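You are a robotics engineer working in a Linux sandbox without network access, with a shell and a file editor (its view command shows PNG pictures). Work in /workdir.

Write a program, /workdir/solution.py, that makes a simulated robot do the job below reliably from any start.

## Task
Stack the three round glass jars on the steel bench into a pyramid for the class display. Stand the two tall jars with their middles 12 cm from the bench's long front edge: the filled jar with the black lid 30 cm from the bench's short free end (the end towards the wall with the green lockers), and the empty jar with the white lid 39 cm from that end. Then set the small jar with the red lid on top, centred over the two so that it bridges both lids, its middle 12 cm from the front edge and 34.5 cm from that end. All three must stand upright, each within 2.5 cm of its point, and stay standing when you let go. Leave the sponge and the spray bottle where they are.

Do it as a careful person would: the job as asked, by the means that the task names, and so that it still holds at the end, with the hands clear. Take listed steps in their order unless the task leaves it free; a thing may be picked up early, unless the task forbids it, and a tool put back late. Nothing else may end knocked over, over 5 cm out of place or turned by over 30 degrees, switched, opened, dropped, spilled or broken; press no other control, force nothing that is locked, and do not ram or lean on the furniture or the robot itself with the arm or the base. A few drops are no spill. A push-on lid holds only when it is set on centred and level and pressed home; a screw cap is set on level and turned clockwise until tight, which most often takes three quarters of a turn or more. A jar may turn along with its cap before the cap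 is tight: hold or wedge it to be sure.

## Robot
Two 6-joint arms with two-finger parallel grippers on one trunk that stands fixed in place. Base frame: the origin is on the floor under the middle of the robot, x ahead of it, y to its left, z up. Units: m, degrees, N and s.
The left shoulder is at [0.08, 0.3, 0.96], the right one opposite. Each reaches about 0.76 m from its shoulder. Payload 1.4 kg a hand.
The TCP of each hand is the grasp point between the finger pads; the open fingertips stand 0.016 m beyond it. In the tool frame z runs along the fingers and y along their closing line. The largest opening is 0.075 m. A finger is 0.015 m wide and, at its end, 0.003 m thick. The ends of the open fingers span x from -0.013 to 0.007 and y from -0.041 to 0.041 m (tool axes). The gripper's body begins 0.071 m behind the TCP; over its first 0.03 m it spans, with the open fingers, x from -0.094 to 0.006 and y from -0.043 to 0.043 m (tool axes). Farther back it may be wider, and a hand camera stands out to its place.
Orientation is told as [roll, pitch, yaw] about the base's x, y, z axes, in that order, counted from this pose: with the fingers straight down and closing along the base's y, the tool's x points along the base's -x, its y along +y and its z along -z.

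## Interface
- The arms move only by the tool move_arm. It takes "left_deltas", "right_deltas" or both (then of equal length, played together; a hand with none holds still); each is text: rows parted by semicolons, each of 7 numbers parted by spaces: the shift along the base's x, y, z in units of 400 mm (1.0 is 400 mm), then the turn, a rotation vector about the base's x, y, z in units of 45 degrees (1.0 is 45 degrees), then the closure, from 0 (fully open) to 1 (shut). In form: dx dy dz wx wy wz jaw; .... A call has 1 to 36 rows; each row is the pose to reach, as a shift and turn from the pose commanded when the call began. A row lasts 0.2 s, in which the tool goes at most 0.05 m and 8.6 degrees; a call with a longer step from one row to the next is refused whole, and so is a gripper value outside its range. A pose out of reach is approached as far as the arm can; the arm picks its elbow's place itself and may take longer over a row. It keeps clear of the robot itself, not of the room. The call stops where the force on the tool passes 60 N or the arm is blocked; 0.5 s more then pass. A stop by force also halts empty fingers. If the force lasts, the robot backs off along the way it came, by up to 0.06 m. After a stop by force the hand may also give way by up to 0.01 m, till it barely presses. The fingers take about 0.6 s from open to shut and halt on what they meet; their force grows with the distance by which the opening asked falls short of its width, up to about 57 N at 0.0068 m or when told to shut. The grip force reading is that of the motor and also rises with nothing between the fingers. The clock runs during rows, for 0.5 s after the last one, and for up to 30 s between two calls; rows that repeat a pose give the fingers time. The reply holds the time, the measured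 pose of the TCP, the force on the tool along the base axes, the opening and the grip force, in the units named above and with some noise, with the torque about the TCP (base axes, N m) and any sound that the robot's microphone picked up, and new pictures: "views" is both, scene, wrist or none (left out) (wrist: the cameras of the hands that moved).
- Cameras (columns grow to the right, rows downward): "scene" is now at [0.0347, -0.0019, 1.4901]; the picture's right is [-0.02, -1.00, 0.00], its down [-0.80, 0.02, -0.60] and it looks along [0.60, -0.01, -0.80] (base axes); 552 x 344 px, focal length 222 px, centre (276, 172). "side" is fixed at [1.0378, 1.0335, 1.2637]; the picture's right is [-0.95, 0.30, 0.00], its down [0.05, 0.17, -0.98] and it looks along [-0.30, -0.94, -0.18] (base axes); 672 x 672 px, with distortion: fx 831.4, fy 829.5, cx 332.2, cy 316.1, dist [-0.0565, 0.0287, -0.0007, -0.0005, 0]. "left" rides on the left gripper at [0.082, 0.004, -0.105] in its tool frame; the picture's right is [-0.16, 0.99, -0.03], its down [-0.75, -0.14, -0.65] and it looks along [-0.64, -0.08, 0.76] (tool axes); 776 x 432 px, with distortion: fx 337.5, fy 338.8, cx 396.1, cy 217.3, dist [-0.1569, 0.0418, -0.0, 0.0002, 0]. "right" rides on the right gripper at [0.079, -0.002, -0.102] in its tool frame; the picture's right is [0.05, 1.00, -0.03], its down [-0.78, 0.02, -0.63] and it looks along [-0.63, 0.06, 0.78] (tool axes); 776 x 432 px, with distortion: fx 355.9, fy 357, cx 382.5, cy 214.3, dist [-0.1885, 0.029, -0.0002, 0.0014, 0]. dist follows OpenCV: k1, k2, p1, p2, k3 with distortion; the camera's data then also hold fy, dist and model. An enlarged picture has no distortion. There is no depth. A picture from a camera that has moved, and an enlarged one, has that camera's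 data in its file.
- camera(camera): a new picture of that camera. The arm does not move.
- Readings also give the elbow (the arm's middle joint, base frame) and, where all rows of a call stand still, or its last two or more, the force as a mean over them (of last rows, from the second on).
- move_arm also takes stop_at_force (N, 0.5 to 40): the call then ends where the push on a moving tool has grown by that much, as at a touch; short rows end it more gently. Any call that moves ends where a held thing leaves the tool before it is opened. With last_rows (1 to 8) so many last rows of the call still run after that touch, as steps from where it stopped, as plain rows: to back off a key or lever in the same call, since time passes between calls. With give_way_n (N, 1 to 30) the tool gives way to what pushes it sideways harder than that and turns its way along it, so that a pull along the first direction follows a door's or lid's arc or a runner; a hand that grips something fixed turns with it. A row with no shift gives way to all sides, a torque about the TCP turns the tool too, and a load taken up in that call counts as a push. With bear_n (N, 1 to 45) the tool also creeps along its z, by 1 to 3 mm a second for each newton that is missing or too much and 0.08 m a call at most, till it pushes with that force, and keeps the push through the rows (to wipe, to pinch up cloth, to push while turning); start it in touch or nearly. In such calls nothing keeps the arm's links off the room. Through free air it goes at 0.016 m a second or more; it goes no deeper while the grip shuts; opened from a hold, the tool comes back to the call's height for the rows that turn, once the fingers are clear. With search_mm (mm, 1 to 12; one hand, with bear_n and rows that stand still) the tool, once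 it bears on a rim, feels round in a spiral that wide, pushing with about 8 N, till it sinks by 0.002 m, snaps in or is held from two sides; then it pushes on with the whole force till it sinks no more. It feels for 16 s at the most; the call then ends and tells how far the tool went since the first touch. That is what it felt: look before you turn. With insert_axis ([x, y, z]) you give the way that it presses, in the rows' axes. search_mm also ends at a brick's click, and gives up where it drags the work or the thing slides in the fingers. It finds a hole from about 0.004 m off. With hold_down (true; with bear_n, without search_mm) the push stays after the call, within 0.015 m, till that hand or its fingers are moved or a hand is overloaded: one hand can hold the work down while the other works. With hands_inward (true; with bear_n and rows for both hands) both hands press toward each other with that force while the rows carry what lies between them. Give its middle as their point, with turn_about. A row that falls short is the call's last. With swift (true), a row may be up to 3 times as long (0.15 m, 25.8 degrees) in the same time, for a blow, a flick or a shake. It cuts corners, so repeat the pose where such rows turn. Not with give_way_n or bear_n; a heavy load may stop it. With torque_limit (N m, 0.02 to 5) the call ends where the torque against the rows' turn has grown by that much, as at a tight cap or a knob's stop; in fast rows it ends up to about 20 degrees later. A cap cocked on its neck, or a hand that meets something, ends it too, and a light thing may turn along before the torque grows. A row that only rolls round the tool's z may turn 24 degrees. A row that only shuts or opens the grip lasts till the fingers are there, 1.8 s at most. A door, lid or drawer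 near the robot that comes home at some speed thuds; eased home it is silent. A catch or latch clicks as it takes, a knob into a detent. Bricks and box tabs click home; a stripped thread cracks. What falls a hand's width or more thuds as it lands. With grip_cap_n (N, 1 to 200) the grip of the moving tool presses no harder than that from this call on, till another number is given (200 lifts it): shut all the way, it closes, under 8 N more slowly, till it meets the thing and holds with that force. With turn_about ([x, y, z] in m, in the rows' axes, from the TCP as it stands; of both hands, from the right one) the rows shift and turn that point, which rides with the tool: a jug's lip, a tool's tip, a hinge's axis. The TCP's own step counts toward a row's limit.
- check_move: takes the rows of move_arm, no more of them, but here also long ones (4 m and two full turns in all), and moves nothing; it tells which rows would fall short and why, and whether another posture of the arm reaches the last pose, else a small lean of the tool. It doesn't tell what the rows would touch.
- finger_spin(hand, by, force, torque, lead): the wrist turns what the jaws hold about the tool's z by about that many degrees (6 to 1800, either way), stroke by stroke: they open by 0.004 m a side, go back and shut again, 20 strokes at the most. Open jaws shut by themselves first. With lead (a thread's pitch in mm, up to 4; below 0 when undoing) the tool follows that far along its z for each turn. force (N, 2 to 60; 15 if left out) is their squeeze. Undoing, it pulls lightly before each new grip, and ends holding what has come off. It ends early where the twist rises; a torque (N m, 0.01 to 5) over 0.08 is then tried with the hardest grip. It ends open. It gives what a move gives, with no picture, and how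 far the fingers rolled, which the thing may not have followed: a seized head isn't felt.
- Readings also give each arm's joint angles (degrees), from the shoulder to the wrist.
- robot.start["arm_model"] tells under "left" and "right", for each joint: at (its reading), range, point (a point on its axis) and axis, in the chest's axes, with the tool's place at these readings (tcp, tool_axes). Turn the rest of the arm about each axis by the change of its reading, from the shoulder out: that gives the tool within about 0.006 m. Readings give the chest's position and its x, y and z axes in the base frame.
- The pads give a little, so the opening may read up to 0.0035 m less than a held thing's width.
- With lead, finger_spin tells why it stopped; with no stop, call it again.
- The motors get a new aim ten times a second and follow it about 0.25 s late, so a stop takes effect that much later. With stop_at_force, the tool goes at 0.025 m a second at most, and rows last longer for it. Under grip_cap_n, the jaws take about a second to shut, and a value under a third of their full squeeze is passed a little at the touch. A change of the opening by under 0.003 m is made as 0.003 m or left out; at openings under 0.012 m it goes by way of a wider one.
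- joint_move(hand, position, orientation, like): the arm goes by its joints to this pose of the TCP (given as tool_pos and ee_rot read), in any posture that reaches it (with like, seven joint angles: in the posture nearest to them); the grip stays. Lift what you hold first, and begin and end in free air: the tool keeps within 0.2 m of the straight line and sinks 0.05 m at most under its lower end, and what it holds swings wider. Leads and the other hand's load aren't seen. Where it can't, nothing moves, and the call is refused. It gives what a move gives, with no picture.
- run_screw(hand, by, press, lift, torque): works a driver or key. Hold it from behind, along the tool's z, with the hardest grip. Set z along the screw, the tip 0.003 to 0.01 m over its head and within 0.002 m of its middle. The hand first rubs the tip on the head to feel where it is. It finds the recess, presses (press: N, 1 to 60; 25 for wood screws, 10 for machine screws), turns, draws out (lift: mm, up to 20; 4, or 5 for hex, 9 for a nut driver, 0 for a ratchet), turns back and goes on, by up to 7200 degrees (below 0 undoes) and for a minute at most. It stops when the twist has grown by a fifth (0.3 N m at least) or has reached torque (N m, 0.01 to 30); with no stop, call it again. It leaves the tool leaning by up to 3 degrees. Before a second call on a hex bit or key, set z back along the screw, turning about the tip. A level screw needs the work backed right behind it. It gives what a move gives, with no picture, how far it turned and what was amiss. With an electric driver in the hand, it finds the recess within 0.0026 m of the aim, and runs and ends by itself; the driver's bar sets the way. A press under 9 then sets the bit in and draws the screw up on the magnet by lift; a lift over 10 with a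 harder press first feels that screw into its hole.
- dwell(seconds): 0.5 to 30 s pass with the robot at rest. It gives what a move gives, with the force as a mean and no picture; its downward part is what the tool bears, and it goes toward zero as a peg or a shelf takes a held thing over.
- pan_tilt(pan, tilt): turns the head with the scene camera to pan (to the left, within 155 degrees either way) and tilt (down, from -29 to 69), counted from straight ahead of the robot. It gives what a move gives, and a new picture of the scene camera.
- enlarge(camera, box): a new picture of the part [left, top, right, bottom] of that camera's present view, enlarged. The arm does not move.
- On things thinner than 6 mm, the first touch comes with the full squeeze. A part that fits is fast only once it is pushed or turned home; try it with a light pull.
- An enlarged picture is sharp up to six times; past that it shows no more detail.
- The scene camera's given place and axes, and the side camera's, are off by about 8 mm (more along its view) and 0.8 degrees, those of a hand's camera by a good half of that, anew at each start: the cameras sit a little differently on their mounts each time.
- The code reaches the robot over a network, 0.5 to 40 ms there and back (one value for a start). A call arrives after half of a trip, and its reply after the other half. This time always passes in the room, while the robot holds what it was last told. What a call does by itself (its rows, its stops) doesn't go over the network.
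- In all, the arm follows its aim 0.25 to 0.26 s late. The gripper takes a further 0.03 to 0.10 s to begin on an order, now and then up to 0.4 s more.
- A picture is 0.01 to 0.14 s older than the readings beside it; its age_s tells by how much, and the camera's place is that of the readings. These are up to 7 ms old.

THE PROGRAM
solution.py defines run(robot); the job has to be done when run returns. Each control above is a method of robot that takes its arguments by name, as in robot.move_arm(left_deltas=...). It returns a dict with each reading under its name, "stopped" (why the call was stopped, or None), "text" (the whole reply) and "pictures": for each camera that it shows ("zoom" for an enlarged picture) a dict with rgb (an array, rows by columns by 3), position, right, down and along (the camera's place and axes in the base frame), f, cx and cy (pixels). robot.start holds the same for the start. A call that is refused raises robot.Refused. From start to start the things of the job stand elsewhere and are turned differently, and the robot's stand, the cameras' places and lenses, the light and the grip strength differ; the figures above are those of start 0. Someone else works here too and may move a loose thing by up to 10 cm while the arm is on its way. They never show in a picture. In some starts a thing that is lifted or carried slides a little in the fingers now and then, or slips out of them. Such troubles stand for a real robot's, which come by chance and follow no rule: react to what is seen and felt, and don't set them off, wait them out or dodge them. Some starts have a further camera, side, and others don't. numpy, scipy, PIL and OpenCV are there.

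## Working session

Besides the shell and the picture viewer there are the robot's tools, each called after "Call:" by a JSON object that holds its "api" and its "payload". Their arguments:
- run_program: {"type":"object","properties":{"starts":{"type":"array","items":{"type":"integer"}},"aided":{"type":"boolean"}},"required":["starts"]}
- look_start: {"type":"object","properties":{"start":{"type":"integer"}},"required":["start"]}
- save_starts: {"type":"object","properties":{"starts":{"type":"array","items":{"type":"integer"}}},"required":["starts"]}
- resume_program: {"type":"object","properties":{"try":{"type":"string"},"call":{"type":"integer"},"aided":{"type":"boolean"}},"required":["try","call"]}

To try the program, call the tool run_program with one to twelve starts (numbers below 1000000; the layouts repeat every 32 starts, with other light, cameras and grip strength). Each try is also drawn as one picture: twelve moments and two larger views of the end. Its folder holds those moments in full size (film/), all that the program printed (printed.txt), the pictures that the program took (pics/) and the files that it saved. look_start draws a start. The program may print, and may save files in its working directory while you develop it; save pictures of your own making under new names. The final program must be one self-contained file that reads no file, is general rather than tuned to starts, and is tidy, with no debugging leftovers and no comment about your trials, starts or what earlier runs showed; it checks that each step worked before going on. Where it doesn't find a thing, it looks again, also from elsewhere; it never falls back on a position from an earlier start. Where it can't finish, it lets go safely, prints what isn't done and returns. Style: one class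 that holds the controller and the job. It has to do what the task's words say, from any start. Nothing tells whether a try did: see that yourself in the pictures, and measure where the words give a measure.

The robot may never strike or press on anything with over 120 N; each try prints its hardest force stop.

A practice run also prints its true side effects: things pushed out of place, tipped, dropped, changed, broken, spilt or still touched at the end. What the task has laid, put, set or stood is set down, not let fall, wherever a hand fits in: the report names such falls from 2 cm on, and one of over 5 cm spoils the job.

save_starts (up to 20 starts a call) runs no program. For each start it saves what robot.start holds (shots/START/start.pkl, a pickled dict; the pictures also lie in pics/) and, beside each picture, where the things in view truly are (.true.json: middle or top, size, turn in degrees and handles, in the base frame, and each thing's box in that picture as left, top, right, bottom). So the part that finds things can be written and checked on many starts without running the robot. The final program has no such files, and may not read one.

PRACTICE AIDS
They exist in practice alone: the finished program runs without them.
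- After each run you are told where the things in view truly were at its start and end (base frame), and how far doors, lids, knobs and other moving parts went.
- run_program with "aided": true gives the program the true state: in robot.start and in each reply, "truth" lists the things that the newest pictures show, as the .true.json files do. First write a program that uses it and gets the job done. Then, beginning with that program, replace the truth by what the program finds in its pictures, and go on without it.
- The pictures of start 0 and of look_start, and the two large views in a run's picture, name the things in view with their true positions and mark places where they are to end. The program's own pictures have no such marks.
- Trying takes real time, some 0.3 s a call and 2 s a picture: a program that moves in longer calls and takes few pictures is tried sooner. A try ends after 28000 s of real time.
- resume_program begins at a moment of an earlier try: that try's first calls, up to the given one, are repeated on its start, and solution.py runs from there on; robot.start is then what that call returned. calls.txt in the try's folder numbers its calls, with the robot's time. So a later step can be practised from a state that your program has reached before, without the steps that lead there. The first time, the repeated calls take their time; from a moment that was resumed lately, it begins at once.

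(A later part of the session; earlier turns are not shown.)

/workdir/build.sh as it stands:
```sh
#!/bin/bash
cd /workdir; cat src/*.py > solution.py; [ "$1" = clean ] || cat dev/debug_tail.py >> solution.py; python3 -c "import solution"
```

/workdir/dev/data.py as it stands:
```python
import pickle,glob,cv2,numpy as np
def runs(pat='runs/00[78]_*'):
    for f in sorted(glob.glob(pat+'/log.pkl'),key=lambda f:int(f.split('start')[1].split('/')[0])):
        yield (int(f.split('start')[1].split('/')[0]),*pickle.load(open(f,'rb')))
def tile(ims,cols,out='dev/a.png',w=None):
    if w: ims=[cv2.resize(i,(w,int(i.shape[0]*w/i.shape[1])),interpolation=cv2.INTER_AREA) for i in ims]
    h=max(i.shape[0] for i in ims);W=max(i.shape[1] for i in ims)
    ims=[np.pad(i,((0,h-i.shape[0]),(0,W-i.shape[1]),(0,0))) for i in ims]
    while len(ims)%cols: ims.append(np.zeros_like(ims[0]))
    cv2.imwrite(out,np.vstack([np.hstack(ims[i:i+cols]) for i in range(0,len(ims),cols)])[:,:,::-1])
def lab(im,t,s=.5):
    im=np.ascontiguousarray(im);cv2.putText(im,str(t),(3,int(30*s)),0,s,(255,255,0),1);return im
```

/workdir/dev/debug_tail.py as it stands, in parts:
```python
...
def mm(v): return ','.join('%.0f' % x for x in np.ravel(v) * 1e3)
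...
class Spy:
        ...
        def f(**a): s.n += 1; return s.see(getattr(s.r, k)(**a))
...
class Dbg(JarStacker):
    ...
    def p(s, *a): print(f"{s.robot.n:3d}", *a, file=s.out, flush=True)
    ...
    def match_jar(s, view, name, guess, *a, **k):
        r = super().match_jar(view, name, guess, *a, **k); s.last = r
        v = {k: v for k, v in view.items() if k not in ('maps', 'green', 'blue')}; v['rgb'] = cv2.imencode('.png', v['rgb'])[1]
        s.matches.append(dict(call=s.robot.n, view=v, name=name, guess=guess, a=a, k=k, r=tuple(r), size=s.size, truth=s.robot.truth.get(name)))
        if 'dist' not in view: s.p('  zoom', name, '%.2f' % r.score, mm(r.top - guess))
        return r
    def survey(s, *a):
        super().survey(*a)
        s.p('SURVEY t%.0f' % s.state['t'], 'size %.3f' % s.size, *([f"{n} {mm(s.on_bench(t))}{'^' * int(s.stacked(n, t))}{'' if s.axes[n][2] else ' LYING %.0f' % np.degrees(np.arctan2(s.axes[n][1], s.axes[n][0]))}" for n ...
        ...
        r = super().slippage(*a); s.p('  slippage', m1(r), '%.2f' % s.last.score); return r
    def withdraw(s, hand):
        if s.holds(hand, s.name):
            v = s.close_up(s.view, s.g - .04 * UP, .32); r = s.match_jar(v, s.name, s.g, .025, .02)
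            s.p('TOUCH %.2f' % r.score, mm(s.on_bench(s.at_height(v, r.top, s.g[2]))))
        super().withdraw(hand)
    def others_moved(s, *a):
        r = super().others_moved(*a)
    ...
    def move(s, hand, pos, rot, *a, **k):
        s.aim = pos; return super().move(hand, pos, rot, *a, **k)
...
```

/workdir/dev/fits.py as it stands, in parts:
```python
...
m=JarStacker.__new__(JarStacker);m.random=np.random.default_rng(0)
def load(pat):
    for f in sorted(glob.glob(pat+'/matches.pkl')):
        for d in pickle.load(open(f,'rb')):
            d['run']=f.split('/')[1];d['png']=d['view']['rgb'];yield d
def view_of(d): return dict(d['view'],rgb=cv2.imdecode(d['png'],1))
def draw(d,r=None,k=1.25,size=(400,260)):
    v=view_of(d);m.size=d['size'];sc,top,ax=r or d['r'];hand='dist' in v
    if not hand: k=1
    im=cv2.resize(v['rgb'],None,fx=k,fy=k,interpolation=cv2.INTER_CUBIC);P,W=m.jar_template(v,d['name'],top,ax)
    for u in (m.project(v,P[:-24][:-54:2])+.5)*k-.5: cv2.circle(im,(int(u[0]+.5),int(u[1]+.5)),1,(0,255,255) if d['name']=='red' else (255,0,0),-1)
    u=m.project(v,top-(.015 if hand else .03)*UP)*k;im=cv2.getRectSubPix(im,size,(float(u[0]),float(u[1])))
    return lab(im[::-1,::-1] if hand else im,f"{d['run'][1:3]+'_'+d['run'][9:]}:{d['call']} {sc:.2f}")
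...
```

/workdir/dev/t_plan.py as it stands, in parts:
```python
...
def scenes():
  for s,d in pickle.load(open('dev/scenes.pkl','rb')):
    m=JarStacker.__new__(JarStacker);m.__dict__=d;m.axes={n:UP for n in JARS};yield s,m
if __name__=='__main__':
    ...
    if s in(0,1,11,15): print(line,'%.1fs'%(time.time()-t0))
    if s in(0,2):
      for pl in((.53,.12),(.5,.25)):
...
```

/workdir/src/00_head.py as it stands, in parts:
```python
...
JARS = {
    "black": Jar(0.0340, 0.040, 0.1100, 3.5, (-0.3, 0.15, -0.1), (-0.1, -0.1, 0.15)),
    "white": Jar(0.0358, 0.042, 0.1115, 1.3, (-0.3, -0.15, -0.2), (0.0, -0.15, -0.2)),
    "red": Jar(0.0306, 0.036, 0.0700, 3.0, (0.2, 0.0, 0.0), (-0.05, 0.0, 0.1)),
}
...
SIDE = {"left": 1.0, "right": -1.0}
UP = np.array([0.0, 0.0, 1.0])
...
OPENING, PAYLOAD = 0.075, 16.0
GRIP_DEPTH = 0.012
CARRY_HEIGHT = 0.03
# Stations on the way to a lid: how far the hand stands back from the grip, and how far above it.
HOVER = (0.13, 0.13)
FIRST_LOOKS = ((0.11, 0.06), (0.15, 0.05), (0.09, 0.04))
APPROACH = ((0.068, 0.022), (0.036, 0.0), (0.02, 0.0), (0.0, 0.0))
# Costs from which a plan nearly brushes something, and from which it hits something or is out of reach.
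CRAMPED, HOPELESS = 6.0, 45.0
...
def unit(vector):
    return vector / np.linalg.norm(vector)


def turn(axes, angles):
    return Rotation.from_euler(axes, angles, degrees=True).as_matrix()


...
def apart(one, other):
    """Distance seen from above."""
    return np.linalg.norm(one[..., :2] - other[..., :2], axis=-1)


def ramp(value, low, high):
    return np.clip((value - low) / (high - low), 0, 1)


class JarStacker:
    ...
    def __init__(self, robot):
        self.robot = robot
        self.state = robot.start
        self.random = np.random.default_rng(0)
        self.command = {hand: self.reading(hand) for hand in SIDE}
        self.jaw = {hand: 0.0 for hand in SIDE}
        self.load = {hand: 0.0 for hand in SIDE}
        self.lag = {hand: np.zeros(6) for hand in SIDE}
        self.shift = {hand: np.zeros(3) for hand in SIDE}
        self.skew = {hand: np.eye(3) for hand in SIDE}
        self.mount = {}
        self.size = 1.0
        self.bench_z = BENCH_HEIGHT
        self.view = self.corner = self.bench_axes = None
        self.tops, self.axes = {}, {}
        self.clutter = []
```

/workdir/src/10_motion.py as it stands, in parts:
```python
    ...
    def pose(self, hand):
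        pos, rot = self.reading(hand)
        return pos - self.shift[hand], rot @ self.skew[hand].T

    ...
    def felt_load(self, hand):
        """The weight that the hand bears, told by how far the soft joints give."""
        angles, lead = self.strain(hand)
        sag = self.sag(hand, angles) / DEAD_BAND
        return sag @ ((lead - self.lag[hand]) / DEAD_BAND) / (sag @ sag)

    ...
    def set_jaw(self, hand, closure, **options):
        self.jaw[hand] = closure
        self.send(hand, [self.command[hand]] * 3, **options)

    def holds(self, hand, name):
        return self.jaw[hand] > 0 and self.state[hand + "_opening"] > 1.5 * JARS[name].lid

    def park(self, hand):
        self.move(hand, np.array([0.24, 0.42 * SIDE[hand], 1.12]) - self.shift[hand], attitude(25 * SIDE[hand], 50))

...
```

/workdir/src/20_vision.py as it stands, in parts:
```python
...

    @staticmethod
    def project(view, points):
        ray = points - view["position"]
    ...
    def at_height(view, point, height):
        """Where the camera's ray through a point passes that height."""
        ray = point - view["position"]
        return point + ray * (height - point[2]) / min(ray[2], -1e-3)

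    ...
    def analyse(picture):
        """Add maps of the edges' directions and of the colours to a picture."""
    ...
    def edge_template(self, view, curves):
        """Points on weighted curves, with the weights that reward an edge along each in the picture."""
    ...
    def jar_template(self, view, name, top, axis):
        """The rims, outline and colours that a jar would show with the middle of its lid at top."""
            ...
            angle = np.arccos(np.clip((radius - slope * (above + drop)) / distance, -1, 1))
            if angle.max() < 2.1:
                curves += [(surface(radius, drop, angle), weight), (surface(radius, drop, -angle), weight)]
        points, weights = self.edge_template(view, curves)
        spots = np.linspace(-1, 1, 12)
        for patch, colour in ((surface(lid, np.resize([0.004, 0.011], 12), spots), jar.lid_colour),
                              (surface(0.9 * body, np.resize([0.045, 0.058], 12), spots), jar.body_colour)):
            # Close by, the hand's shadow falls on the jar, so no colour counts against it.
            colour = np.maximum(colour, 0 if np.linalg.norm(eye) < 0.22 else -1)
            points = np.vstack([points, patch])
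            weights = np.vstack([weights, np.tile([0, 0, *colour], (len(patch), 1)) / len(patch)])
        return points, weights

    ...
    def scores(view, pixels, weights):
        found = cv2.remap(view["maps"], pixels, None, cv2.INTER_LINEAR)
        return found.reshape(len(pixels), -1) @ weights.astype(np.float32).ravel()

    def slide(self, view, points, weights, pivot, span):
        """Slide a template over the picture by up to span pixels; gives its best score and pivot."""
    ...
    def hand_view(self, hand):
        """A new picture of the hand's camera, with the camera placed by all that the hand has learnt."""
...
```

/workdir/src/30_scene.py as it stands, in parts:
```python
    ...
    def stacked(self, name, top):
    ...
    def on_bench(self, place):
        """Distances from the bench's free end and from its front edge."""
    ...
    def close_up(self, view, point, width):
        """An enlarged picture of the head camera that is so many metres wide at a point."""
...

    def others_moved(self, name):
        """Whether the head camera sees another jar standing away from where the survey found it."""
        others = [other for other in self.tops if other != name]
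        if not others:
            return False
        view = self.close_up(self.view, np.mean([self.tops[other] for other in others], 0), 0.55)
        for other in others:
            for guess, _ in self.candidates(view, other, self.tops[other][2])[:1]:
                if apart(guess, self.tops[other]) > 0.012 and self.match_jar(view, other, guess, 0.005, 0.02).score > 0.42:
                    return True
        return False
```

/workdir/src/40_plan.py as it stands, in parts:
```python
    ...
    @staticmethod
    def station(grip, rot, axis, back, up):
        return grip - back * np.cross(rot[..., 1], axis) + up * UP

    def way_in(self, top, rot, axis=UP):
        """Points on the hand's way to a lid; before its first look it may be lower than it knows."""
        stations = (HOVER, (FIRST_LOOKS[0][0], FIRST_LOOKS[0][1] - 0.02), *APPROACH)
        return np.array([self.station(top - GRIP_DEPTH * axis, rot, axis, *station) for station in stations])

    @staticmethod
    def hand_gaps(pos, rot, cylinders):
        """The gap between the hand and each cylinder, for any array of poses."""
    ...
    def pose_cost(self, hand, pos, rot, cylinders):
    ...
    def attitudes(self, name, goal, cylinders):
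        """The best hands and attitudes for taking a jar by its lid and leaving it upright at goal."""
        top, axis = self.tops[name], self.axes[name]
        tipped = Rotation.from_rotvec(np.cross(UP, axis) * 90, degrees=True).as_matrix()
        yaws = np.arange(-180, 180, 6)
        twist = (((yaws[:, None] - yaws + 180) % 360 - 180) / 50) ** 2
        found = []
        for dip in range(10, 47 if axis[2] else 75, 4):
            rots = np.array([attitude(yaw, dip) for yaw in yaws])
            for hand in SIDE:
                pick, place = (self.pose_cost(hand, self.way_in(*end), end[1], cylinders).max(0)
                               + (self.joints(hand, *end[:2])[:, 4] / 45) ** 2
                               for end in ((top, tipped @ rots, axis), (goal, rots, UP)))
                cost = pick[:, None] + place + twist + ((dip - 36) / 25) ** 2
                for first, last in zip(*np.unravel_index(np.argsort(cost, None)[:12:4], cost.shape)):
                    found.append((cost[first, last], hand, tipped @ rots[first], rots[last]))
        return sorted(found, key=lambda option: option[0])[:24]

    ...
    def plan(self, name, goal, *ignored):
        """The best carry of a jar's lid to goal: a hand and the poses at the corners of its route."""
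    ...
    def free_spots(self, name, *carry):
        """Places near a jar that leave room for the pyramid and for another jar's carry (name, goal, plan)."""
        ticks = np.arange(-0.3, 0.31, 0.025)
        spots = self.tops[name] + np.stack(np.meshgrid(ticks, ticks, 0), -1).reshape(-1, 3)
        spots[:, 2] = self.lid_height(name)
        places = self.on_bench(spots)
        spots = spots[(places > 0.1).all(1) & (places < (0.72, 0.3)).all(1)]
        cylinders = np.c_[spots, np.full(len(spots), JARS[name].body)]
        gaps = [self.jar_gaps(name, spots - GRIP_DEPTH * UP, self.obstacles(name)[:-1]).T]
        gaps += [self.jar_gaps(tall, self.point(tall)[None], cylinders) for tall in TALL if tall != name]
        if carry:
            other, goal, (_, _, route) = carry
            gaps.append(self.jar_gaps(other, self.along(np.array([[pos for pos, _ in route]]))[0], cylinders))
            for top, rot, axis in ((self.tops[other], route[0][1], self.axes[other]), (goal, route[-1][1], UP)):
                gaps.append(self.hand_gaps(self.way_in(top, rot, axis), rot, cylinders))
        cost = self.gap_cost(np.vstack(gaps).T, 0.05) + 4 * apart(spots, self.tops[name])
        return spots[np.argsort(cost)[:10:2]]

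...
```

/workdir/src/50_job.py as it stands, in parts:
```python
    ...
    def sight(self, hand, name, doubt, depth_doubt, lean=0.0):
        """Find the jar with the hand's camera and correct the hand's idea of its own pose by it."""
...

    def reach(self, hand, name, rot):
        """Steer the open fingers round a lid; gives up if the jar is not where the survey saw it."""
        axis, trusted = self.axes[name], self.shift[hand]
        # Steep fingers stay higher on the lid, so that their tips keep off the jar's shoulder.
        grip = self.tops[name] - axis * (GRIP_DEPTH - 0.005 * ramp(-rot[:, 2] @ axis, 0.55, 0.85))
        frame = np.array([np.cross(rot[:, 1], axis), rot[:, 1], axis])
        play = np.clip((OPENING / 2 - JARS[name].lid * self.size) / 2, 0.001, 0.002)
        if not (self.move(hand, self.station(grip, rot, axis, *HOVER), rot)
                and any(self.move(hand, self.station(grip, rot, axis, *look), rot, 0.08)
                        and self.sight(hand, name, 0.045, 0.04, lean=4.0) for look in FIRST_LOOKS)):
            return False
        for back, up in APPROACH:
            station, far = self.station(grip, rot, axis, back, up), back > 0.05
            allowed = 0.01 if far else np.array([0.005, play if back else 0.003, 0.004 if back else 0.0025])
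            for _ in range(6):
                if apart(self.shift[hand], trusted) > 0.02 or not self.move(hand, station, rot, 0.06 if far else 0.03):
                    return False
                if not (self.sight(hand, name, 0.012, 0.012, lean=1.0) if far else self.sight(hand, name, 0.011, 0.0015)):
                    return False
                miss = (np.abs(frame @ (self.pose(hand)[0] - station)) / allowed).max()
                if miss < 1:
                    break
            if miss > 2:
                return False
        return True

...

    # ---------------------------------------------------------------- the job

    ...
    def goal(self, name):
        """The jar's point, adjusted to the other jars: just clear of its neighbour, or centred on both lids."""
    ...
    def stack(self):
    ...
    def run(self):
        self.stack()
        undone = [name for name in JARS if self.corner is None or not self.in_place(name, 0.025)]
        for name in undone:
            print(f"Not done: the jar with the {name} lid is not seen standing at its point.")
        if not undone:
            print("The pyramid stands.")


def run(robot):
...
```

View /workdir/dev/a.png

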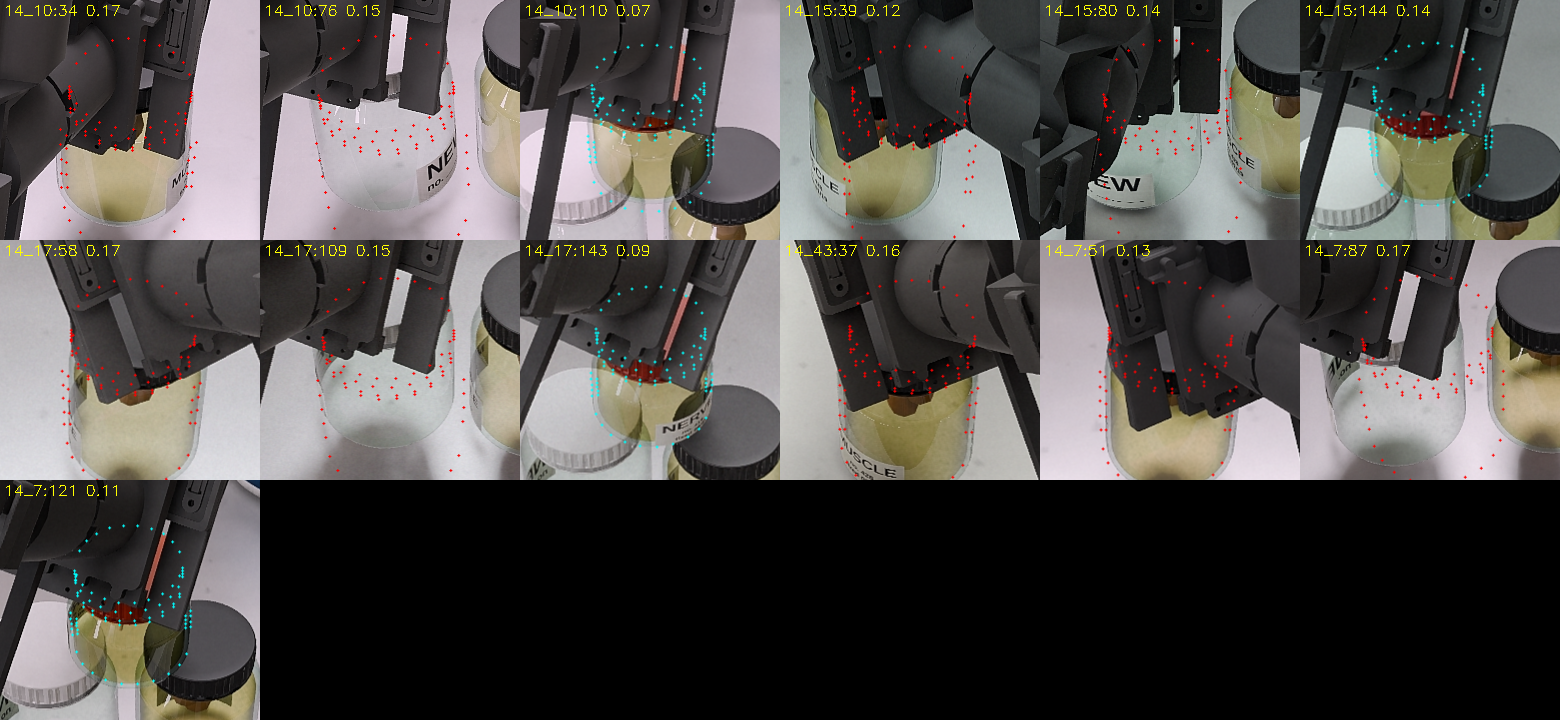

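```bash
cd /workdir && awk '$1>=46 && $1<=59' runs/014_start43/dbg.txt | grep -E "sight|fing" | cut -c1-100; awk '$1>=126 && $1<=146' runs/014_start17/dbg.txt | grep -E "sight|send" | cut -c1-120;awk '$1>=108 && $1<=124' runs/014_start7/dbg.txt | grep -E "sight|send" | cut -c1-120; python3 - <<'E'
import sys,re;sys.path.insert(0,'dev')
from fits import *
tile([draw(d,k=.75,size=(500,280)) for d in load('runs/014*43') if d['call'] in (48,58,68)],3)
E
```

```text
 48   fingers 0.67 3.6,-1.4,-5.5
 48   sight 0.32 rel 92.0,26.6,-32.3 shift -17.2,27.5,26.9 skew [-3.1  1.3] 
 58   sight 0.33 rel 62.9,-7.1,-35.0 shift -64.4,18.0,51.0 skew [-2.4 -0.5] 
126   sight 0.67 rel 21.0,-1.7,-0.6 shift 23.7,7.4,6.4 skew [ 2. -1.] 
128   sight 0.61 rel -0.5,-0.6,0.2 shift 23.4,6.6,7.0 skew [ 2. -1.] 
130   send err 1,-0,-1 z 58 load 0.0 felt 0.8 open 60.1 jar-tcp 1,5,6 xy 570,178 foot 0 h 70 
131   send err 1,0,0 z 60 load 3.0 felt 3.5 open 60.1 jar-tcp 0,5,4 xy 570,178 foot 0 h 70 
132   send err -2,2,-4 z 83 load 3.0 felt 3.9 open 60.1 jar-tcp -1,3,4 xy 565,178 foot 23 h 71 
133   send err -4,-1,-8 z 80 load 3.0 felt 3.6 open 60.1 jar-tcp -0,5,4 xy 571,124 foot 19 h 72 
134   send err 0,0,-1 z 87 load 3.6 felt 3.8 open 60.1 jar-tcp -1,3,2 xy 575,123 foot 26 h 70 
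136   send err -2,1,-3 z 196 load 3.6 felt 4.2 open 60.1 jar-tcp 0,2,3 xy 574,123 foot 136 h 70 
137   send err -1,0,0 z 199 load 3.6 felt 4.0 open 60.1 jar-tcp 3,6,2 xy 504,-8 foot 136 h 72 
139   send err -0,0,-3 z 175 load 3.6 felt 4.1 open 60.1 jar-tcp 2,6,2 xy 504,-8 foot 110 h 73 
140   send err 6,-4,14 z 175 load 3.6 felt 2.0 open 60.1 jar-tcp 3,4,2 xy 511,-13 foot 110 h 74 
141   send err 1,-2,0 z 174 load 3.6 felt 3.3 open 60.1 jar-tcp 3,6,2 xy 506,-10 foot 110 h 72 
142   send err 0,-0,-0 z 173 load 0.0 felt 0.4 open 60.1 jar-tcp 3,6,3 xy 506,-10 foot 110 h 72 
144   send err 0,-0,-1 z 172 load 0.0 felt 0.7 open 75.1 jar-tcp 3,6,4 xy 506,-10 foot 109 h 74 
145   send err -1,-1,-1 z 197 load 0.0 felt 0.2 open 75.1 jar-tcp 26,-6,-20 xy 506,-10 foot 109 h 74 
108   send err 1,-0,-1 z 58 load 0.0 felt 0.2 open 60.3 jar-tcp -1,2,16 xy 520,251 foot 0 h 71 
109   send err 0,1,-1 z 60 load 3.0 felt 3.0 open 60.3 jar-tcp -2,-0,14 xy 519,250 foot 0 h 70 
110   send err -3,-1,-3 z 85 load 3.0 felt 3.5 open 60.3 jar-tcp -2,2,13 xy 515,250 foot 24 h 71 
111   send err -2,1,-2 z 86 load 3.0 felt 3.5 open 60.3 jar-tcp -2,2,14 xy 499,178 foot 25 h 72 
113   send err -1,1,-5 z 195 load 3.0 felt 3.5 open 60.3 jar-tcp -2,-1,14 xy 500,176 foot 134 h 72 
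114   send err -1,-1,-7 z 193 load 3.0 felt 3.9 open 60.3 jar-tcp -2,-0,13 xy 482,21 foot 129 h 74 
115   send err 1,-0,-4 z 196 load 3.9 felt 4.0 open 60.3 jar-tcp -3,-3,12 xy 483,19 foot 132 h 72 
117   send err 0,-0,-1 z 177 load 3.9 felt 3.8 open 60.3 jar-tcp -2,-2,11 xy 483,20 foot 114 h 71 
118   send err 5,-3,12 z 174 load 3.9 felt 2.4 open 60.3 jar-tcp -1,-3,12 xy 488,16 foot 111 h 72 
119   send err 2,-1,1 z 173 load 3.9 felt 3.1 open 60.3 jar-tcp -2,-2,12 xy 484,19 foot 111 h 71 
120   send err -0,0,-0 z 172 load 0.0 felt 0.1 open 60.3 jar-tcp -2,-3,13 xy 484,19 foot 111 h 71 
122   send err -0,-0,-0 z 172 load 0.0 felt 0.1 open 75.0 jar-tcp -2,-3,13 xy 484,18 foot 109 h 73 
123   send err -0,-0,2 z 199 load 0.0 felt 0.1 open 75.0 jar-tcp 21,-13,-13 xy 484,18 foot 109 h 73 
```

View /workdir/dev/a.png

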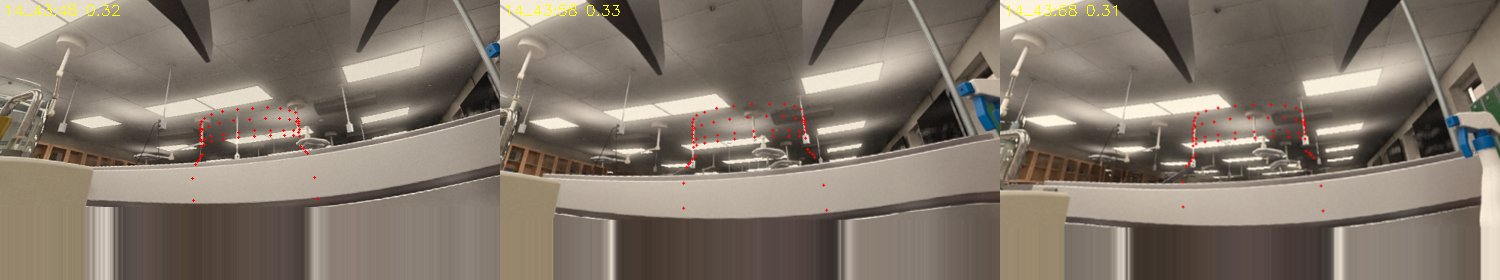

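```bash
cd /workdir && cat > dev/t_foot.py <<'E'
import sys,re;sys.path.insert(0,'dev')
from fits import *
pat=sys.argv[1]
T={(f.split('/')[1],int(l.split()[0])) for f in glob.glob(pat+'/dbg.txt') for l in open(f) if 'TOUCH' in l}
D=list(load(pat));ims=[]
for i,d in enumerate(D):
    if (d['run'],d['call']) not in T: continue
    ref=next(e for e in D[i+1:] if e['name']==d['name'] and 'dist' not in e['view'])
    v=m.analyse(view_of(d));m.size=d['size'];g=d['guess'];true=m.at_height(v,ref['r'][1],g[2])
    P,W=m.jar_template(v,d['name'],g,UP);k=(P[:,2]<g[2]-.0355)&(np.abs(W[:,2:]).sum(1)==0);P,W=P[k],W[k]/np.hypot(*W[k,:2].T).sum()
    px=v['f']/np.linalg.norm(g-v['position'])
    s,t=m.slide(v,P,W,g,.025*px);s,t2=m.slide(v,P+t-g,W,t,2)
    st=np.arange(-45,46.);sh=np.stack(np.meshgrid(st,st),-1).reshape(-1,1,2).astype(np.float32);S=m.scores(v,m.project(v,P)+sh,W)
    far=np.linalg.norm(sh[:,0]-(m.project(v,true)-m.project(v,g)),axis=1)>.005*px
    print(d['run'],d['name'],'%.2f other %.2f'%(s,S[far].max()),np.round((m.at_height(v,t2,g[2])-true)[:2]*1e3,1))
    im=cv2.resize(v['rgb'],None,fx=2,fy=2,interpolation=cv2.INTER_CUBIC)
    for u in (m.project(v,P+true-g)[::2]+.5)*2: cv2.circle(im,(int(u[0]),int(u[1])),1,(255,0,0),-1)
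    u=m.project(v,P+true-g).mean(0)*2;ims.append(cv2.getRectSubPix(im,(320,240),(float(u[0]),float(u[1]))))
tile(ims[:3]+ims[6:8]+ims[-1:],3)
E
python3 dev/t_foot.py 'runs/014*'
```

```text
014_start10 black 0.38 other 0.29 [ 4.7 -1. ]
014_start10 white 0.50 other 0.48 [-13.4  -1.9]
014_start10 red 0.57 other 0.56 [-10.9   2.7]
014_start15 black 0.37 other 0.34 [ 0.7 -0.4]
014_start15 white 0.30 other 0.29 [ -9.8 -20.1]
014_start15 red 0.57 other 0.48 [0.6 3.4]
014_start17 black 0.46 other 0.44 [-2.  -1.1]
014_start17 white 0.47 other 0.46 [-0.3 -0.5]
014_start17 red 0.52 other 0.42 [-0.1  1.8]
014_start43 black 0.44 other 0.37 [ 4.4 -1.5]
014_start7 black 0.55 other 0.41 [-0.5  0.8]
014_start7 white 0.56 other 0.42 [-0.5  0.6]
014_start7 red 0.49 other 0.49 [-10.6   2.7]
```

View /workdir/dev/a.png

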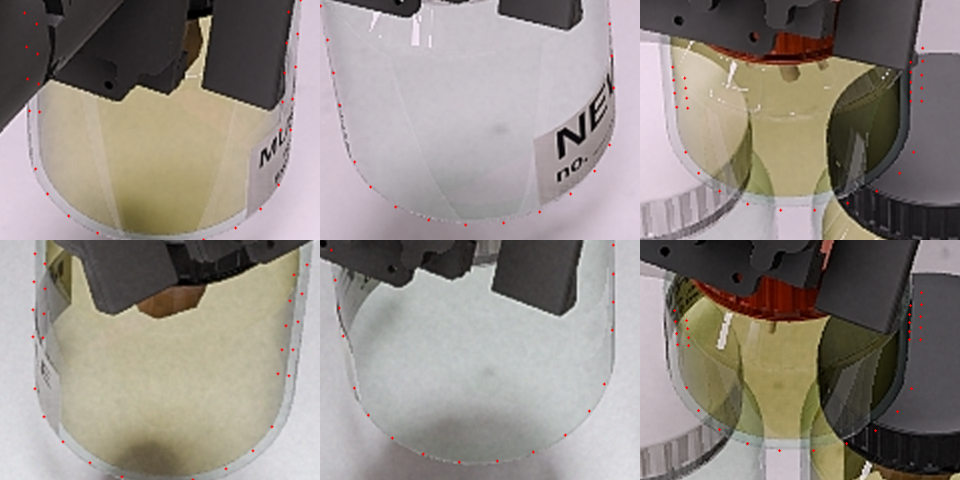

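```bash
cd /workdir && cat > dev/t_foot.py <<'E'
import sys,re;sys.path.insert(0,'dev')
from fits import *
pat=sys.argv[1]
T={(f.split('/')[1],int(l.split()[0])) for f in glob.glob(pat+'/dbg.txt') for l in open(f) if 'TOUCH' in l}
D=list(load(pat));C=[]
for i,d in enumerate(D):
    if (d['run'],d['call']) not in T: continue
    ref=next(e for e in D[i+1:] if e['name']==d['name'] and 'dist' not in e['view'])
    v=m.analyse(view_of(d));C.append((d,v,m.at_height(v,ref['r'][1],d['guess'][2])))
def tmpl(v,name,top,shapes):
    lid,body,height=np.multiply(JARS[name][:3],m.size);foot=top-height*UP
    eye=v['position']-foot;near=unit(eye*[1,1,0]);side=np.cross(UP,near)
    a=np.linspace(-1.5,1.5,41)[:,None];out=np.cos(a)*near+np.sin(a)*side;ph=np.arctan(out@eye/eye[2])[:,None]
    cur=[]
    for dr,dz,rho,w in shapes:
        arc=foot+(body-dr-rho+rho*np.cos(ph))*out+(dz+rho-rho*np.sin(ph))*UP
        cur+=[(arc,w)]+[(np.linspace(e,e+(height-.045)*UP,10),.25*w) for e in arc[[0,-1]]]
    return m.edge_template(v,cur)
def ev(d,v,true,shapes,span=.025,at=None):
    m.size=d['size'];g=d['guess'] if at is None else at;P,W=tmpl(v,d['name'],g,shapes);px=v['f']/np.linalg.norm(g-v['position'])
    s,t=m.slide(v,P,W,g,span*px);s,t2=m.slide(v,P+t-g,W,t,1.5);t2=m.at_height(v,t2,g[2])
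    if at is not None: return s,t2-true
    st=np.arange(-45,46.);sh=np.stack(np.meshgrid(st,st),-1).reshape(-1,1,2).astype(np.float32);S=m.scores(v,m.project(v,P)+sh,W)
    far=np.linalg.norm(sh[:,0]-(m.project(v,t2)-m.project(v,g)),axis=1)>.005*px
    return s,S[far].max(),t2-true
if len(sys.argv)<3:
  for n in JARS:
    for rho in (.003,.006,.009,.012):
        print(n,rho,' '.join('%.2f'%np.mean([ev(d,v,t,[(dr,0,rho,1)],.006,t)[0] for d,v,t in C if d['name']==n]) for dr in np.arange(-.0005,.0046,.0005)))
else:
  for d,v,t in C:
    sh=eval(sys.argv[2]);s,o,e=ev(d,v,t,sh[:1] if d['name']=='white' else sh);print(d['run'],d['name'],'%.2f other %.2f'%(s,o),np.round(e[:2]*1e3,1))
E
python3 dev/t_foot.py 'runs/014*'
```

```text
black 0.003 0.50 0.51 0.51 0.51 0.50 0.48 0.51 0.54 0.51 0.46 0.44
black 0.006 0.50 0.52 0.50 0.50 0.49 0.48 0.51 0.53 0.51 0.46 0.44
black 0.009 0.49 0.52 0.50 0.49 0.49 0.49 0.50 0.53 0.50 0.46 0.43
black 0.012 0.49 0.51 0.50 0.48 0.49 0.49 0.50 0.52 0.50 0.45 0.43
white 0.003 0.50 0.49 0.45 0.42 0.39 0.36 0.36 0.34 0.32 0.30 0.29
white 0.006 0.49 0.49 0.45 0.42 0.39 0.37 0.36 0.36 0.33 0.32 0.29
white 0.009 0.47 0.48 0.45 0.42 0.39 0.37 0.36 0.36 0.34 0.32 0.31
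white 0.012 0.46 0.48 0.45 0.42 0.39 0.37 0.36 0.36 0.34 0.33 0.31
red 0.003 0.42 0.49 0.46 0.44 0.50 0.47 0.46 0.52 0.50 0.42 0.41
red 0.006 0.40 0.49 0.45 0.42 0.47 0.47 0.45 0.51 0.48 0.41 0.42
red 0.009 0.39 0.46 0.44 0.41 0.45 0.46 0.43 0.48 0.47 0.41 0.42
red 0.012 0.38 0.44 0.44 0.41 0.44 0.46 0.42 0.45 0.44 0.39 0.41
```

```bash
cd /workdir && for s in "[(0,0,.004,1),(.003,.003,.003,1)]" "[(0,0,.004,1),(.003,.005,.002,1)]" "[(0,0,.004,1),(.003,.003,.001,1.5)]" ; do python3 dev/t_foot.py 'runs/014*' "$s" | cut -c10- | sed 's/other //' > /tmp/o$((++i)); done; paste /tmp/o1 /tmp/o2 /tmp/o3 | column -t -s$'\t'
```

```text
paste: /tmp/o2: No such file or directory
bash: column: command not found
```

```bash
cd /workdir && i=0; for s in "[(0,0,.004,1),(.003,.003,.003,1)]" "[(0,0,.004,1),(.003,.005,.002,1)]" "[(0,0,.004,1),(.003,.003,.001,1.5)]" ; do i=$((i+1)); python3 dev/t_foot.py 'runs/014*' "$s" | cut -c10- | sed 's/other //' > /tmp/o$i; done; paste /tmp/o1 /tmp/o2 /tmp/o3
```

```text
10 black 0.46 0.20 [0.7 0.1]	10 black 0.39 0.22 [-0.3  0.3]	10 black 0.49 0.18 [1.5 0.1]
10 white 0.55 0.25 [3.9 0.8]	10 white 0.55 0.25 [3.9 0.8]	10 white 0.55 0.25 [3.9 0.8]
10 red 0.49 0.25 [2.4 3.5]	10 red 0.41 0.29 [0.7 3.3]	10 red 0.54 0.24 [3.1 3.5]
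15 black 0.45 0.24 [ 1.7 -0.5]	15 black 0.39 0.25 [ 1.1 -0.4]	15 black 0.47 0.23 [ 2.5 -0.5]
15 white 0.38 0.18 [ 5.4 -2.7]	15 white 0.38 0.18 [ 5.4 -2.7]	15 white 0.38 0.18 [ 5.4 -2.7]
15 red 0.48 0.28 [2.5 3.6]	15 red 0.41 0.27 [2.5 3.6]	15 red 0.53 0.26 [3.1 3.6]
17 black 0.53 0.26 [-1.2 -1.4]	17 black 0.48 0.28 [-1.7 -1.4]	17 black 0.54 0.27 [-0.7 -1.5]
17 white 0.55 0.24 [ 0.9 -0.1]	17 white 0.55 0.24 [ 0.9 -0.1]	17 white 0.55 0.24 [ 0.9 -0.1]
17 red 0.45 0.28 [1.3 1.5]	17 red 0.39 0.29 [1.1 1.5]	17 red 0.48 0.27 [1.6 1.3]
43 black 0.39 0.30 [ 1.6 -3. ]	43 black 0.36 0.29 [-1.  -1.3]	43 black 0.40 0.30 [ 1.9 -2.4]
7 black 0.61 0.30 [0.8 0.9]	7 black 0.52 0.30 [0.5 0.9]	7 black 0.64 0.28 [1.4 0.9]
7 white 0.54 0.29 [1.1 1.1]	7 white 0.54 0.29 [1.1 1.1]	7 white 0.54 0.29 [1.1 1.1]
7 red 0.46 0.24 [1.2 3.5]	7 red 0.41 0.26 [0.3 3.5]	7 red 0.49 0.22 [2.  3.6]
```

```bash
cd /workdir && python3 - <<'E'
import sys; sys.path.insert(0,'dev'); from ed import sub
sub('00','''# Stations on the way to a lid: how far the hand stands back from the grip, and how far above it.
HOVER = (0.13, 0.13)
FIRST_LOOKS = ((0.11, 0.06), (0.15, 0.05), (0.09, 0.04))
APPROACH = ((0.068, 0.022), (0.036, 0.0), (0.02, 0.0), (0.0, 0.0))
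''','''# Stations on the way to a lid: how far the hand stands back from the grip, how far above it,
# and how many degrees the fingers dip at least, so that the camera has the jar in its picture.
HOVER = (0.13, 0.13, 32)
FIRST_LOOKS = ((0.11, 0.06, 32), (0.15, 0.06, 32), (0.10, 0.04, 26))
APPROACH = ((0.068, 0.022, 18), (0.036, 0.0, 0), (0.02, 0.0, 0), (0.0, 0.0, 0))
''')
sub('00','''        self.clutter = []
''','''        self.clutter = []
        self.misses = []
''')
sub('10','''    def holds(self, hand, name):
        return self.jaw[hand] > 0 and self.state[hand + "_opening"] > 1.5 * JARS[name].lid
''','''    def holds(self, hand):
        return self.jaw[hand] > 0 and self.state[hand + "_opening"] > 0.6 * OPENING
''')
sub('20','< 0.22 else -1','< 0.18 else -1')
sub('20','''    @staticmethod
    def scores(view''','''    def foot_template(self, view, name, top):
        """The lower outline of an upright jar's glass and liquid, which shows while a hand hides the lid."""
        _, body, height = np.multiply(JARS[name][:3], self.size)
        foot = top - height * UP
        eye = view["position"] - foot
        near, angles = unit(eye * [1, 1, 0]), np.linspace(-1.5, 1.5, 41)[:, None]
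        outward = np.cos(angles) * near + np.sin(angles) * np.cross(UP, near)
        grazing = np.arctan(outward @ eye / eye[2])[:, None]
        curves = []
        for wall, rounding, weight in ((0.0, 0.004, 1.0), (0.003, 0.001, 0.0 if name == "white" else 1.5)):
            arc = (foot + (body - wall - rounding * (1 - np.cos(grazing))) * outward
                   + (0.001 + wall + rounding * (1 - np.sin(grazing))) * UP)
            curves += [(arc, weight)] + [(np.linspace(end, end + (height - 0.045) * UP, 10), weight / 4)
                                         for end in arc[[0, -1]]]
        return self.edge_template(view, curves)

    @staticmethod
    def scores(view''')
sub('30','''    def others_moved(self, name):''','''    def foot_error(self, name, goal):
        """How far the head camera sees a held jar standing off its goal; nothing if the foot is hidden."""
        view = self.close_up(self.view, goal - 0.04 * UP, 0.32)
        pixel = np.linalg.norm(goal - view["position"]) / view["f"]
        top = goal
        for span in (0.028, 0.002):
            score, top = self.slide(view, *self.foot_template(view, name, top), top, span / pixel)
        return (self.at_height(view, top, goal[2]) - goal) * (score > 0.35)

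    def others_moved(self, name):''')
sub('40','''    def station(grip, rot, axis, back, up):
        return grip - back * np.cross(rot[..., 1], axis) + up * UP

    def way_in(self, top, rot, axis=UP):
        """Points on the hand's way to a lid; before its first look it may be lower than it knows."""
        stations = (HOVER, (FIRST_LOOKS[0][0], FIRST_LOOKS[0][1] - 0.02), *APPROACH)
        return np.array([self.station(top - GRIP_DEPTH * axis, rot, axis, *station) for station in stations])
''','''    def station(top, rot, axis, back, up, least_dip):
        """A pose on the way to a lid, for one attitude or for many that dip alike."""
        dip = np.degrees(np.arcsin(np.mean(-rot[..., 2] @ axis)))
        # Steep fingers stay higher on the lid, so that their tips keep off the jar's shoulder.
        grip = top - axis * (GRIP_DEPTH - 0.005 * ramp(dip, 33, 58))
        return grip - back * np.cross(rot[..., 1], axis) + up * UP, rot @ turn("Y", max(least_dip - dip, 0))

    def way_in(self, top, rot, axis):
        """Places and attitudes on the hand's way to a lid; at its first look it may be lower than it knows."""
        stations = (HOVER, np.subtract(FIRST_LOOKS[0], (0, 0.025, 0)), *APPROACH)
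        return [np.array(part) for part in zip(*(self.station(top, rot, axis, *station) for station in stations))]
''')
sub('40','''                pick, place = (self.pose_cost(hand, self.way_in(*end), end[1], cylinders).max(0)''','''                pick, place = (self.pose_cost(hand, *self.way_in(*end), cylinders).max(0)''')
sub('40','''                cost = pick[:, None] + place''','''                pick = pick + sum(3 * ramp((tipped @ rots)[..., 2] @ fingers, 0.94, 1)
                                  for *tried, fingers in self.misses if tried == [name, hand])
                cost = pick[:, None] + place''')
sub('40','self.hand_gaps(self.way_in(top, rot, axis), rot, cylinders)','self.hand_gaps(*self.way_in(top, rot, axis), cylinders)')
s=open('src/50_job.py').read()
a=s.index('    def reach(self');b=s.index('    # ---------------------------------------------------------------- the job')
s=s[:a]+'''    def look(self, hand, name, rot):
        """Bring the hand behind a jar and find the jar twice over; failing that, the hand's corrections go."""
        lid = self.tops[name], rot, self.axes[name]
        if not self.move(hand, *self.station(*lid, *HOVER)):
            return False
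        for station in FIRST_LOOKS:
            if all(self.move(hand, *self.station(*lid, *station), 0.08) and self.sight(hand, name, *doubts)
                   for doubts in ((0.05, 0.04, 4.0), (0.012, 0.012, 1.0))):
                return True
            self.shift[hand], self.skew[hand] = np.zeros(3), np.eye(3)
        return False

    def steer(self, hand, name, rot):
        """Steer the open fingers round a lid, looking and correcting at each station."""
        axis = self.axes[name]
        frame = np.array([np.cross(rot[:, 1], axis), rot[:, 1], axis])
        play = np.clip((OPENING / 2 - JARS[name].lid * self.size) / 2, 0.0012, 0.002)
        for back, up, least_dip in APPROACH:
            pos, axes = self.station(self.tops[name], rot, axis, back, up, least_dip)
            if up:
                speed, doubts, allowed = 0.06, (0.016, 0.012, 1.0), 0.01
            else:
                speed, doubts, allowed = 0.03, (0.011, 0.0015), (0.005, play, 0.004) if back else (0.005, 0.003, 0.003)
            for _ in range(6):
                if not (self.move(hand, pos, axes, speed) and self.sight(hand, name, *doubts)):
                    return False
                miss = (np.abs(frame @ (self.pose(hand)[0] - pos)) / allowed).max()
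                if miss < 1:
                    break
            if miss > 2:
                return False
        return True

    def follow(self, hand, *poses, speed=0.1):
        """Carry the held jar through these poses, weighing it till it hangs at the right height."""
        for pos, rot in poses:
            for _ in range(9):
                if not (self.holds(hand) and self.move(hand, pos, rot, speed)):
                    return False
                if abs(self.pose(hand)[0][2] - pos[2]) < 0.005:
                    break
                self.load[hand] = np.clip(self.felt_load(hand), 0.0, PAYLOAD)
        return self.holds(hand)

    def lift(self, hand, name, pos, rot):
        """Close the fingers, take up the jar's weight and raise it to a pose."""
        self.set_jaw(hand, 1.0)
        if not self.holds(hand):
            return False
        self.load[hand] = JARS[name].weight
        return self.move(hand, self.pose(hand)[0] + 0.002 * UP, rot) and self.follow(hand, (pos, rot), speed=0.05)

    def slippage(self, hand, name, held):
        """How far the upright jar has slid down from where it was held in the fingers."""
        pos, rot = self.pose(hand)
        top = pos + rot @ held
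        sighting = self.match_jar(self.hand_view(hand), name, top - 0.008 * UP, 0.014, 0.0015)
        return top[2] - sighting.top[2] if sighting.score > 0.27 else 0.0

    def touch_down(self, hand, pos, rot, leeway):
        """Lower the held jar from just over a pose till it stops sinking; fails if it sinks past leeway."""
        free = np.inf
        for height in np.arange(pos[2] + 0.012, pos[2] - leeway, -0.004):
            if not (self.holds(hand) and self.move(hand, np.append(pos[:2], height), rot, 0.03)):
                return False
            behind = self.pose(hand)[0][2] - height
            free = np.clip(behind, 0, free)
            if behind > free + 0.005:
                return self.move(hand, np.append(pos[:2], height + behind - free - 0.002), rot)
        return False

    def set_down(self, hand, name, goal, pos, rot):
        """Stand the held jar at its goal, lifting and shifting it where the head camera sees it off."""
        for retries in (2, 1, 0):
            if not self.touch_down(hand, pos, rot, 0.04):
                return False
            error, touching = self.foot_error(name, goal), self.pose(hand)[0]
            if not retries or np.linalg.norm(error) < 0.006:
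                return True
            pos = touching - error
            if not self.follow(hand, (touching + 0.015 * UP, rot), (pos + 0.015 * UP, rot), speed=0.04):
                return False

    def deliver(self, name, goal, plan):
        """Carry the jar along its route and set it down, on the bench if stacking it is not safe."""
        hand, (lifted, low, high, (above, rot)) = plan.hand, plan.route
        pos, axes = self.pose(hand)
        held = (self.tops[name] - pos) @ axes * [1, 0, 1]
        stacks = self.stacked(name, goal)
        if (self.lift(hand, name, *lifted) and self.follow(hand, low)
                and not (stacks and self.slippage(hand, name, held) > 0.006)
                and self.follow(hand, *[high] * int(abs(high[0][2] - low[0][2]) > 0.005), (above, rot))
                and self.set_down(hand, name, goal, goal - rot @ held + self.slippage(hand, name, held) * UP, rot)
                and not (stacks and self.others_moved(name))):
            return
        if stacks and self.pose(hand)[0][2] > low[0][2] + 0.03:
            self.follow(hand, (np.append(self.pose(hand)[0][:2], above[2]), rot), high, low)
        self.touch_down(hand, *self.pose(hand), 0.25)

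    def let_go(self, hand):
        """Hand a jar's weight over to what it stands on, and open the fingers."""
        self.load[hand] = 0.0
        rot = self.pose(hand)[1]
        for _ in range(5 * self.holds(hand)):
            before = self.pose(hand)[0]
            if not self.move(hand, before - 0.001 * UP, rot) or self.pose(hand)[0][2] > before[2] - 0.004:
                break
        if self.jaw[hand]:
            self.set_jaw(hand, 0.0)

    def withdraw(self, hand):
        """Let go, draw the fingers off the lid and park the hand."""
        self.let_go(hand)
        pos, rot = self.pose(hand)
        self.move(hand, pos - 0.032 * rot[:, 2] + 0.005 * UP, rot, 0.04)
        clear = pos - 0.09 * rot[:, 2]
        self.move(hand, np.append(clear[:2], max(clear[2], self.bench_z + 0.24)), rot)
        self.park(hand)

    def carry(self, name, goal, plan):
        """Take a jar by its lid, stand it at goal, and survey the bench to see what came of it."""
        hand, rot, before = plan.hand, plan.route[0][1], self.tops[name]
        trusted = self.shift[hand], self.skew[hand]
        expected = {other: [top] for other, top in self.tops.items()}
        seen = self.look(hand, name, rot)
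        # A jar that shows far off may have been moved; the survey tells that from an error of the arm.
        doubtful = seen and apart(self.shift[hand], trusted[0]) > 0.022
        reached = seen and not doubtful and self.steer(hand, name, rot)
        if reached and not self.others_moved(name):
            self.deliver(name, goal, plan)
            expected[name].insert(0, goal)
        self.withdraw(hand)
        self.survey(expected)
        if not reached and (name not in self.tops or apart(self.tops[name], before) > 0.008):
            self.shift[hand], self.skew[hand] = trusted
        elif not reached and not doubtful:
            self.misses.append((name, hand, rot[:, 2]))

'''+s[b:]
s=s.replace('''        self.stack()
        undone =''','''        try:
            self.stack()
        except self.robot.Refused as refusal:
            print(f"The robot refused a call: {refusal}")
            for hand in SIDE:
                self.touch_down(hand, *self.pose(hand), 0.25)
                self.withdraw(hand)
        undone =''')
open('src/50_job.py','w').write(s)
sub('dev/debug_tail.py','''    def withdraw(s, hand):
        if s.holds(hand, s.name):
            v = s.close_up(s.view, s.g - .04 * UP, .32); r = s.match_jar(v, s.name, s.g, .025, .02)
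            s.p('TOUCH %.2f' % r.score, mm(s.on_bench(s.at_height(v, r.top, s.g[2]))))
        super().withdraw(hand)
''','''    def slide(s, *a):
        r = super().slide(*a); s.slid = r[0]; return r
    def foot_error(s, *a):
        r = super().foot_error(*a); s.p('TOUCH %.2f' % s.slid, mm(r @ s.bench_axes.T)); return r
''')
E
./build.sh && python3 dev/t_plan.py
```

```text
Traceback (most recent call last):
  File "/workdir/dev/t_plan.py", line 24, in <module>
    j=m.next_carries()
  File "<string>", line 902, in next_carries
  File "<string>", line 707, in carries_towards
  File "<string>", line 677, in plan
  File "<string>", line 640, in attitudes
AttributeError: 'JarStacker' object has no attribute 'misses'
```

```bash
cd /workdir && python3 - <<'E'
import sys; sys.path.insert(0,'dev'); from ed import sub
sub('50','*[high] * int(abs(high[0][2] - low[0][2]) > 0.005)','high')
sub('dev/t_plan.py','m.axes={n:UP for n in JARS};','m.axes={n:UP for n in JARS};m.misses=[];')
sub('dev/t_plan.py','if s in(0,2):','if s in(0,):')
E
./build.sh && python3 dev/t_plan.py
```

```text
 0 | b>298,120 r c0.4 d26 via 296,198 | w>392,120 l c1.2 d18 via 498,301 | r>345,120 l c1.2 d34 via 489,145 1.6s
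lying  0:l110 30:r110 60:l13 90:l3 120:l18 150:r17 180:l24 210:l15 240:l5 270:l15 300:r44 330:r69
lying  0:l110 30:l111 60:l17 90:l13 120:l26 150:l43 180:l24 210:l16 240:l17 270:l66 300:r68 330:l110
 1 | w>394,244 l c0.7 d30 via 305,131 | b>298,120 r c0.3 d34 via 258,268 | w>392,120 l c0.5 d30 via 415,221 | r>345,120 l c1.1 d34 via 489,172 4.7s
11 | b>298,120 r c0.3 d38 via 304,284 | r>639,108 l c5.5 d26 via 538,154 | w>392,120 r c23.2 d14 via 489,128 | r>345,120 l c5.8 d26 via 520,111 4.7s
15 | b>298,120 r c0.8 d18 via 306,250 | w>392,120 l c2.5 d22 via 398,252 | r>345,120 l c1.0 d38 via 487,170 1.3s
```

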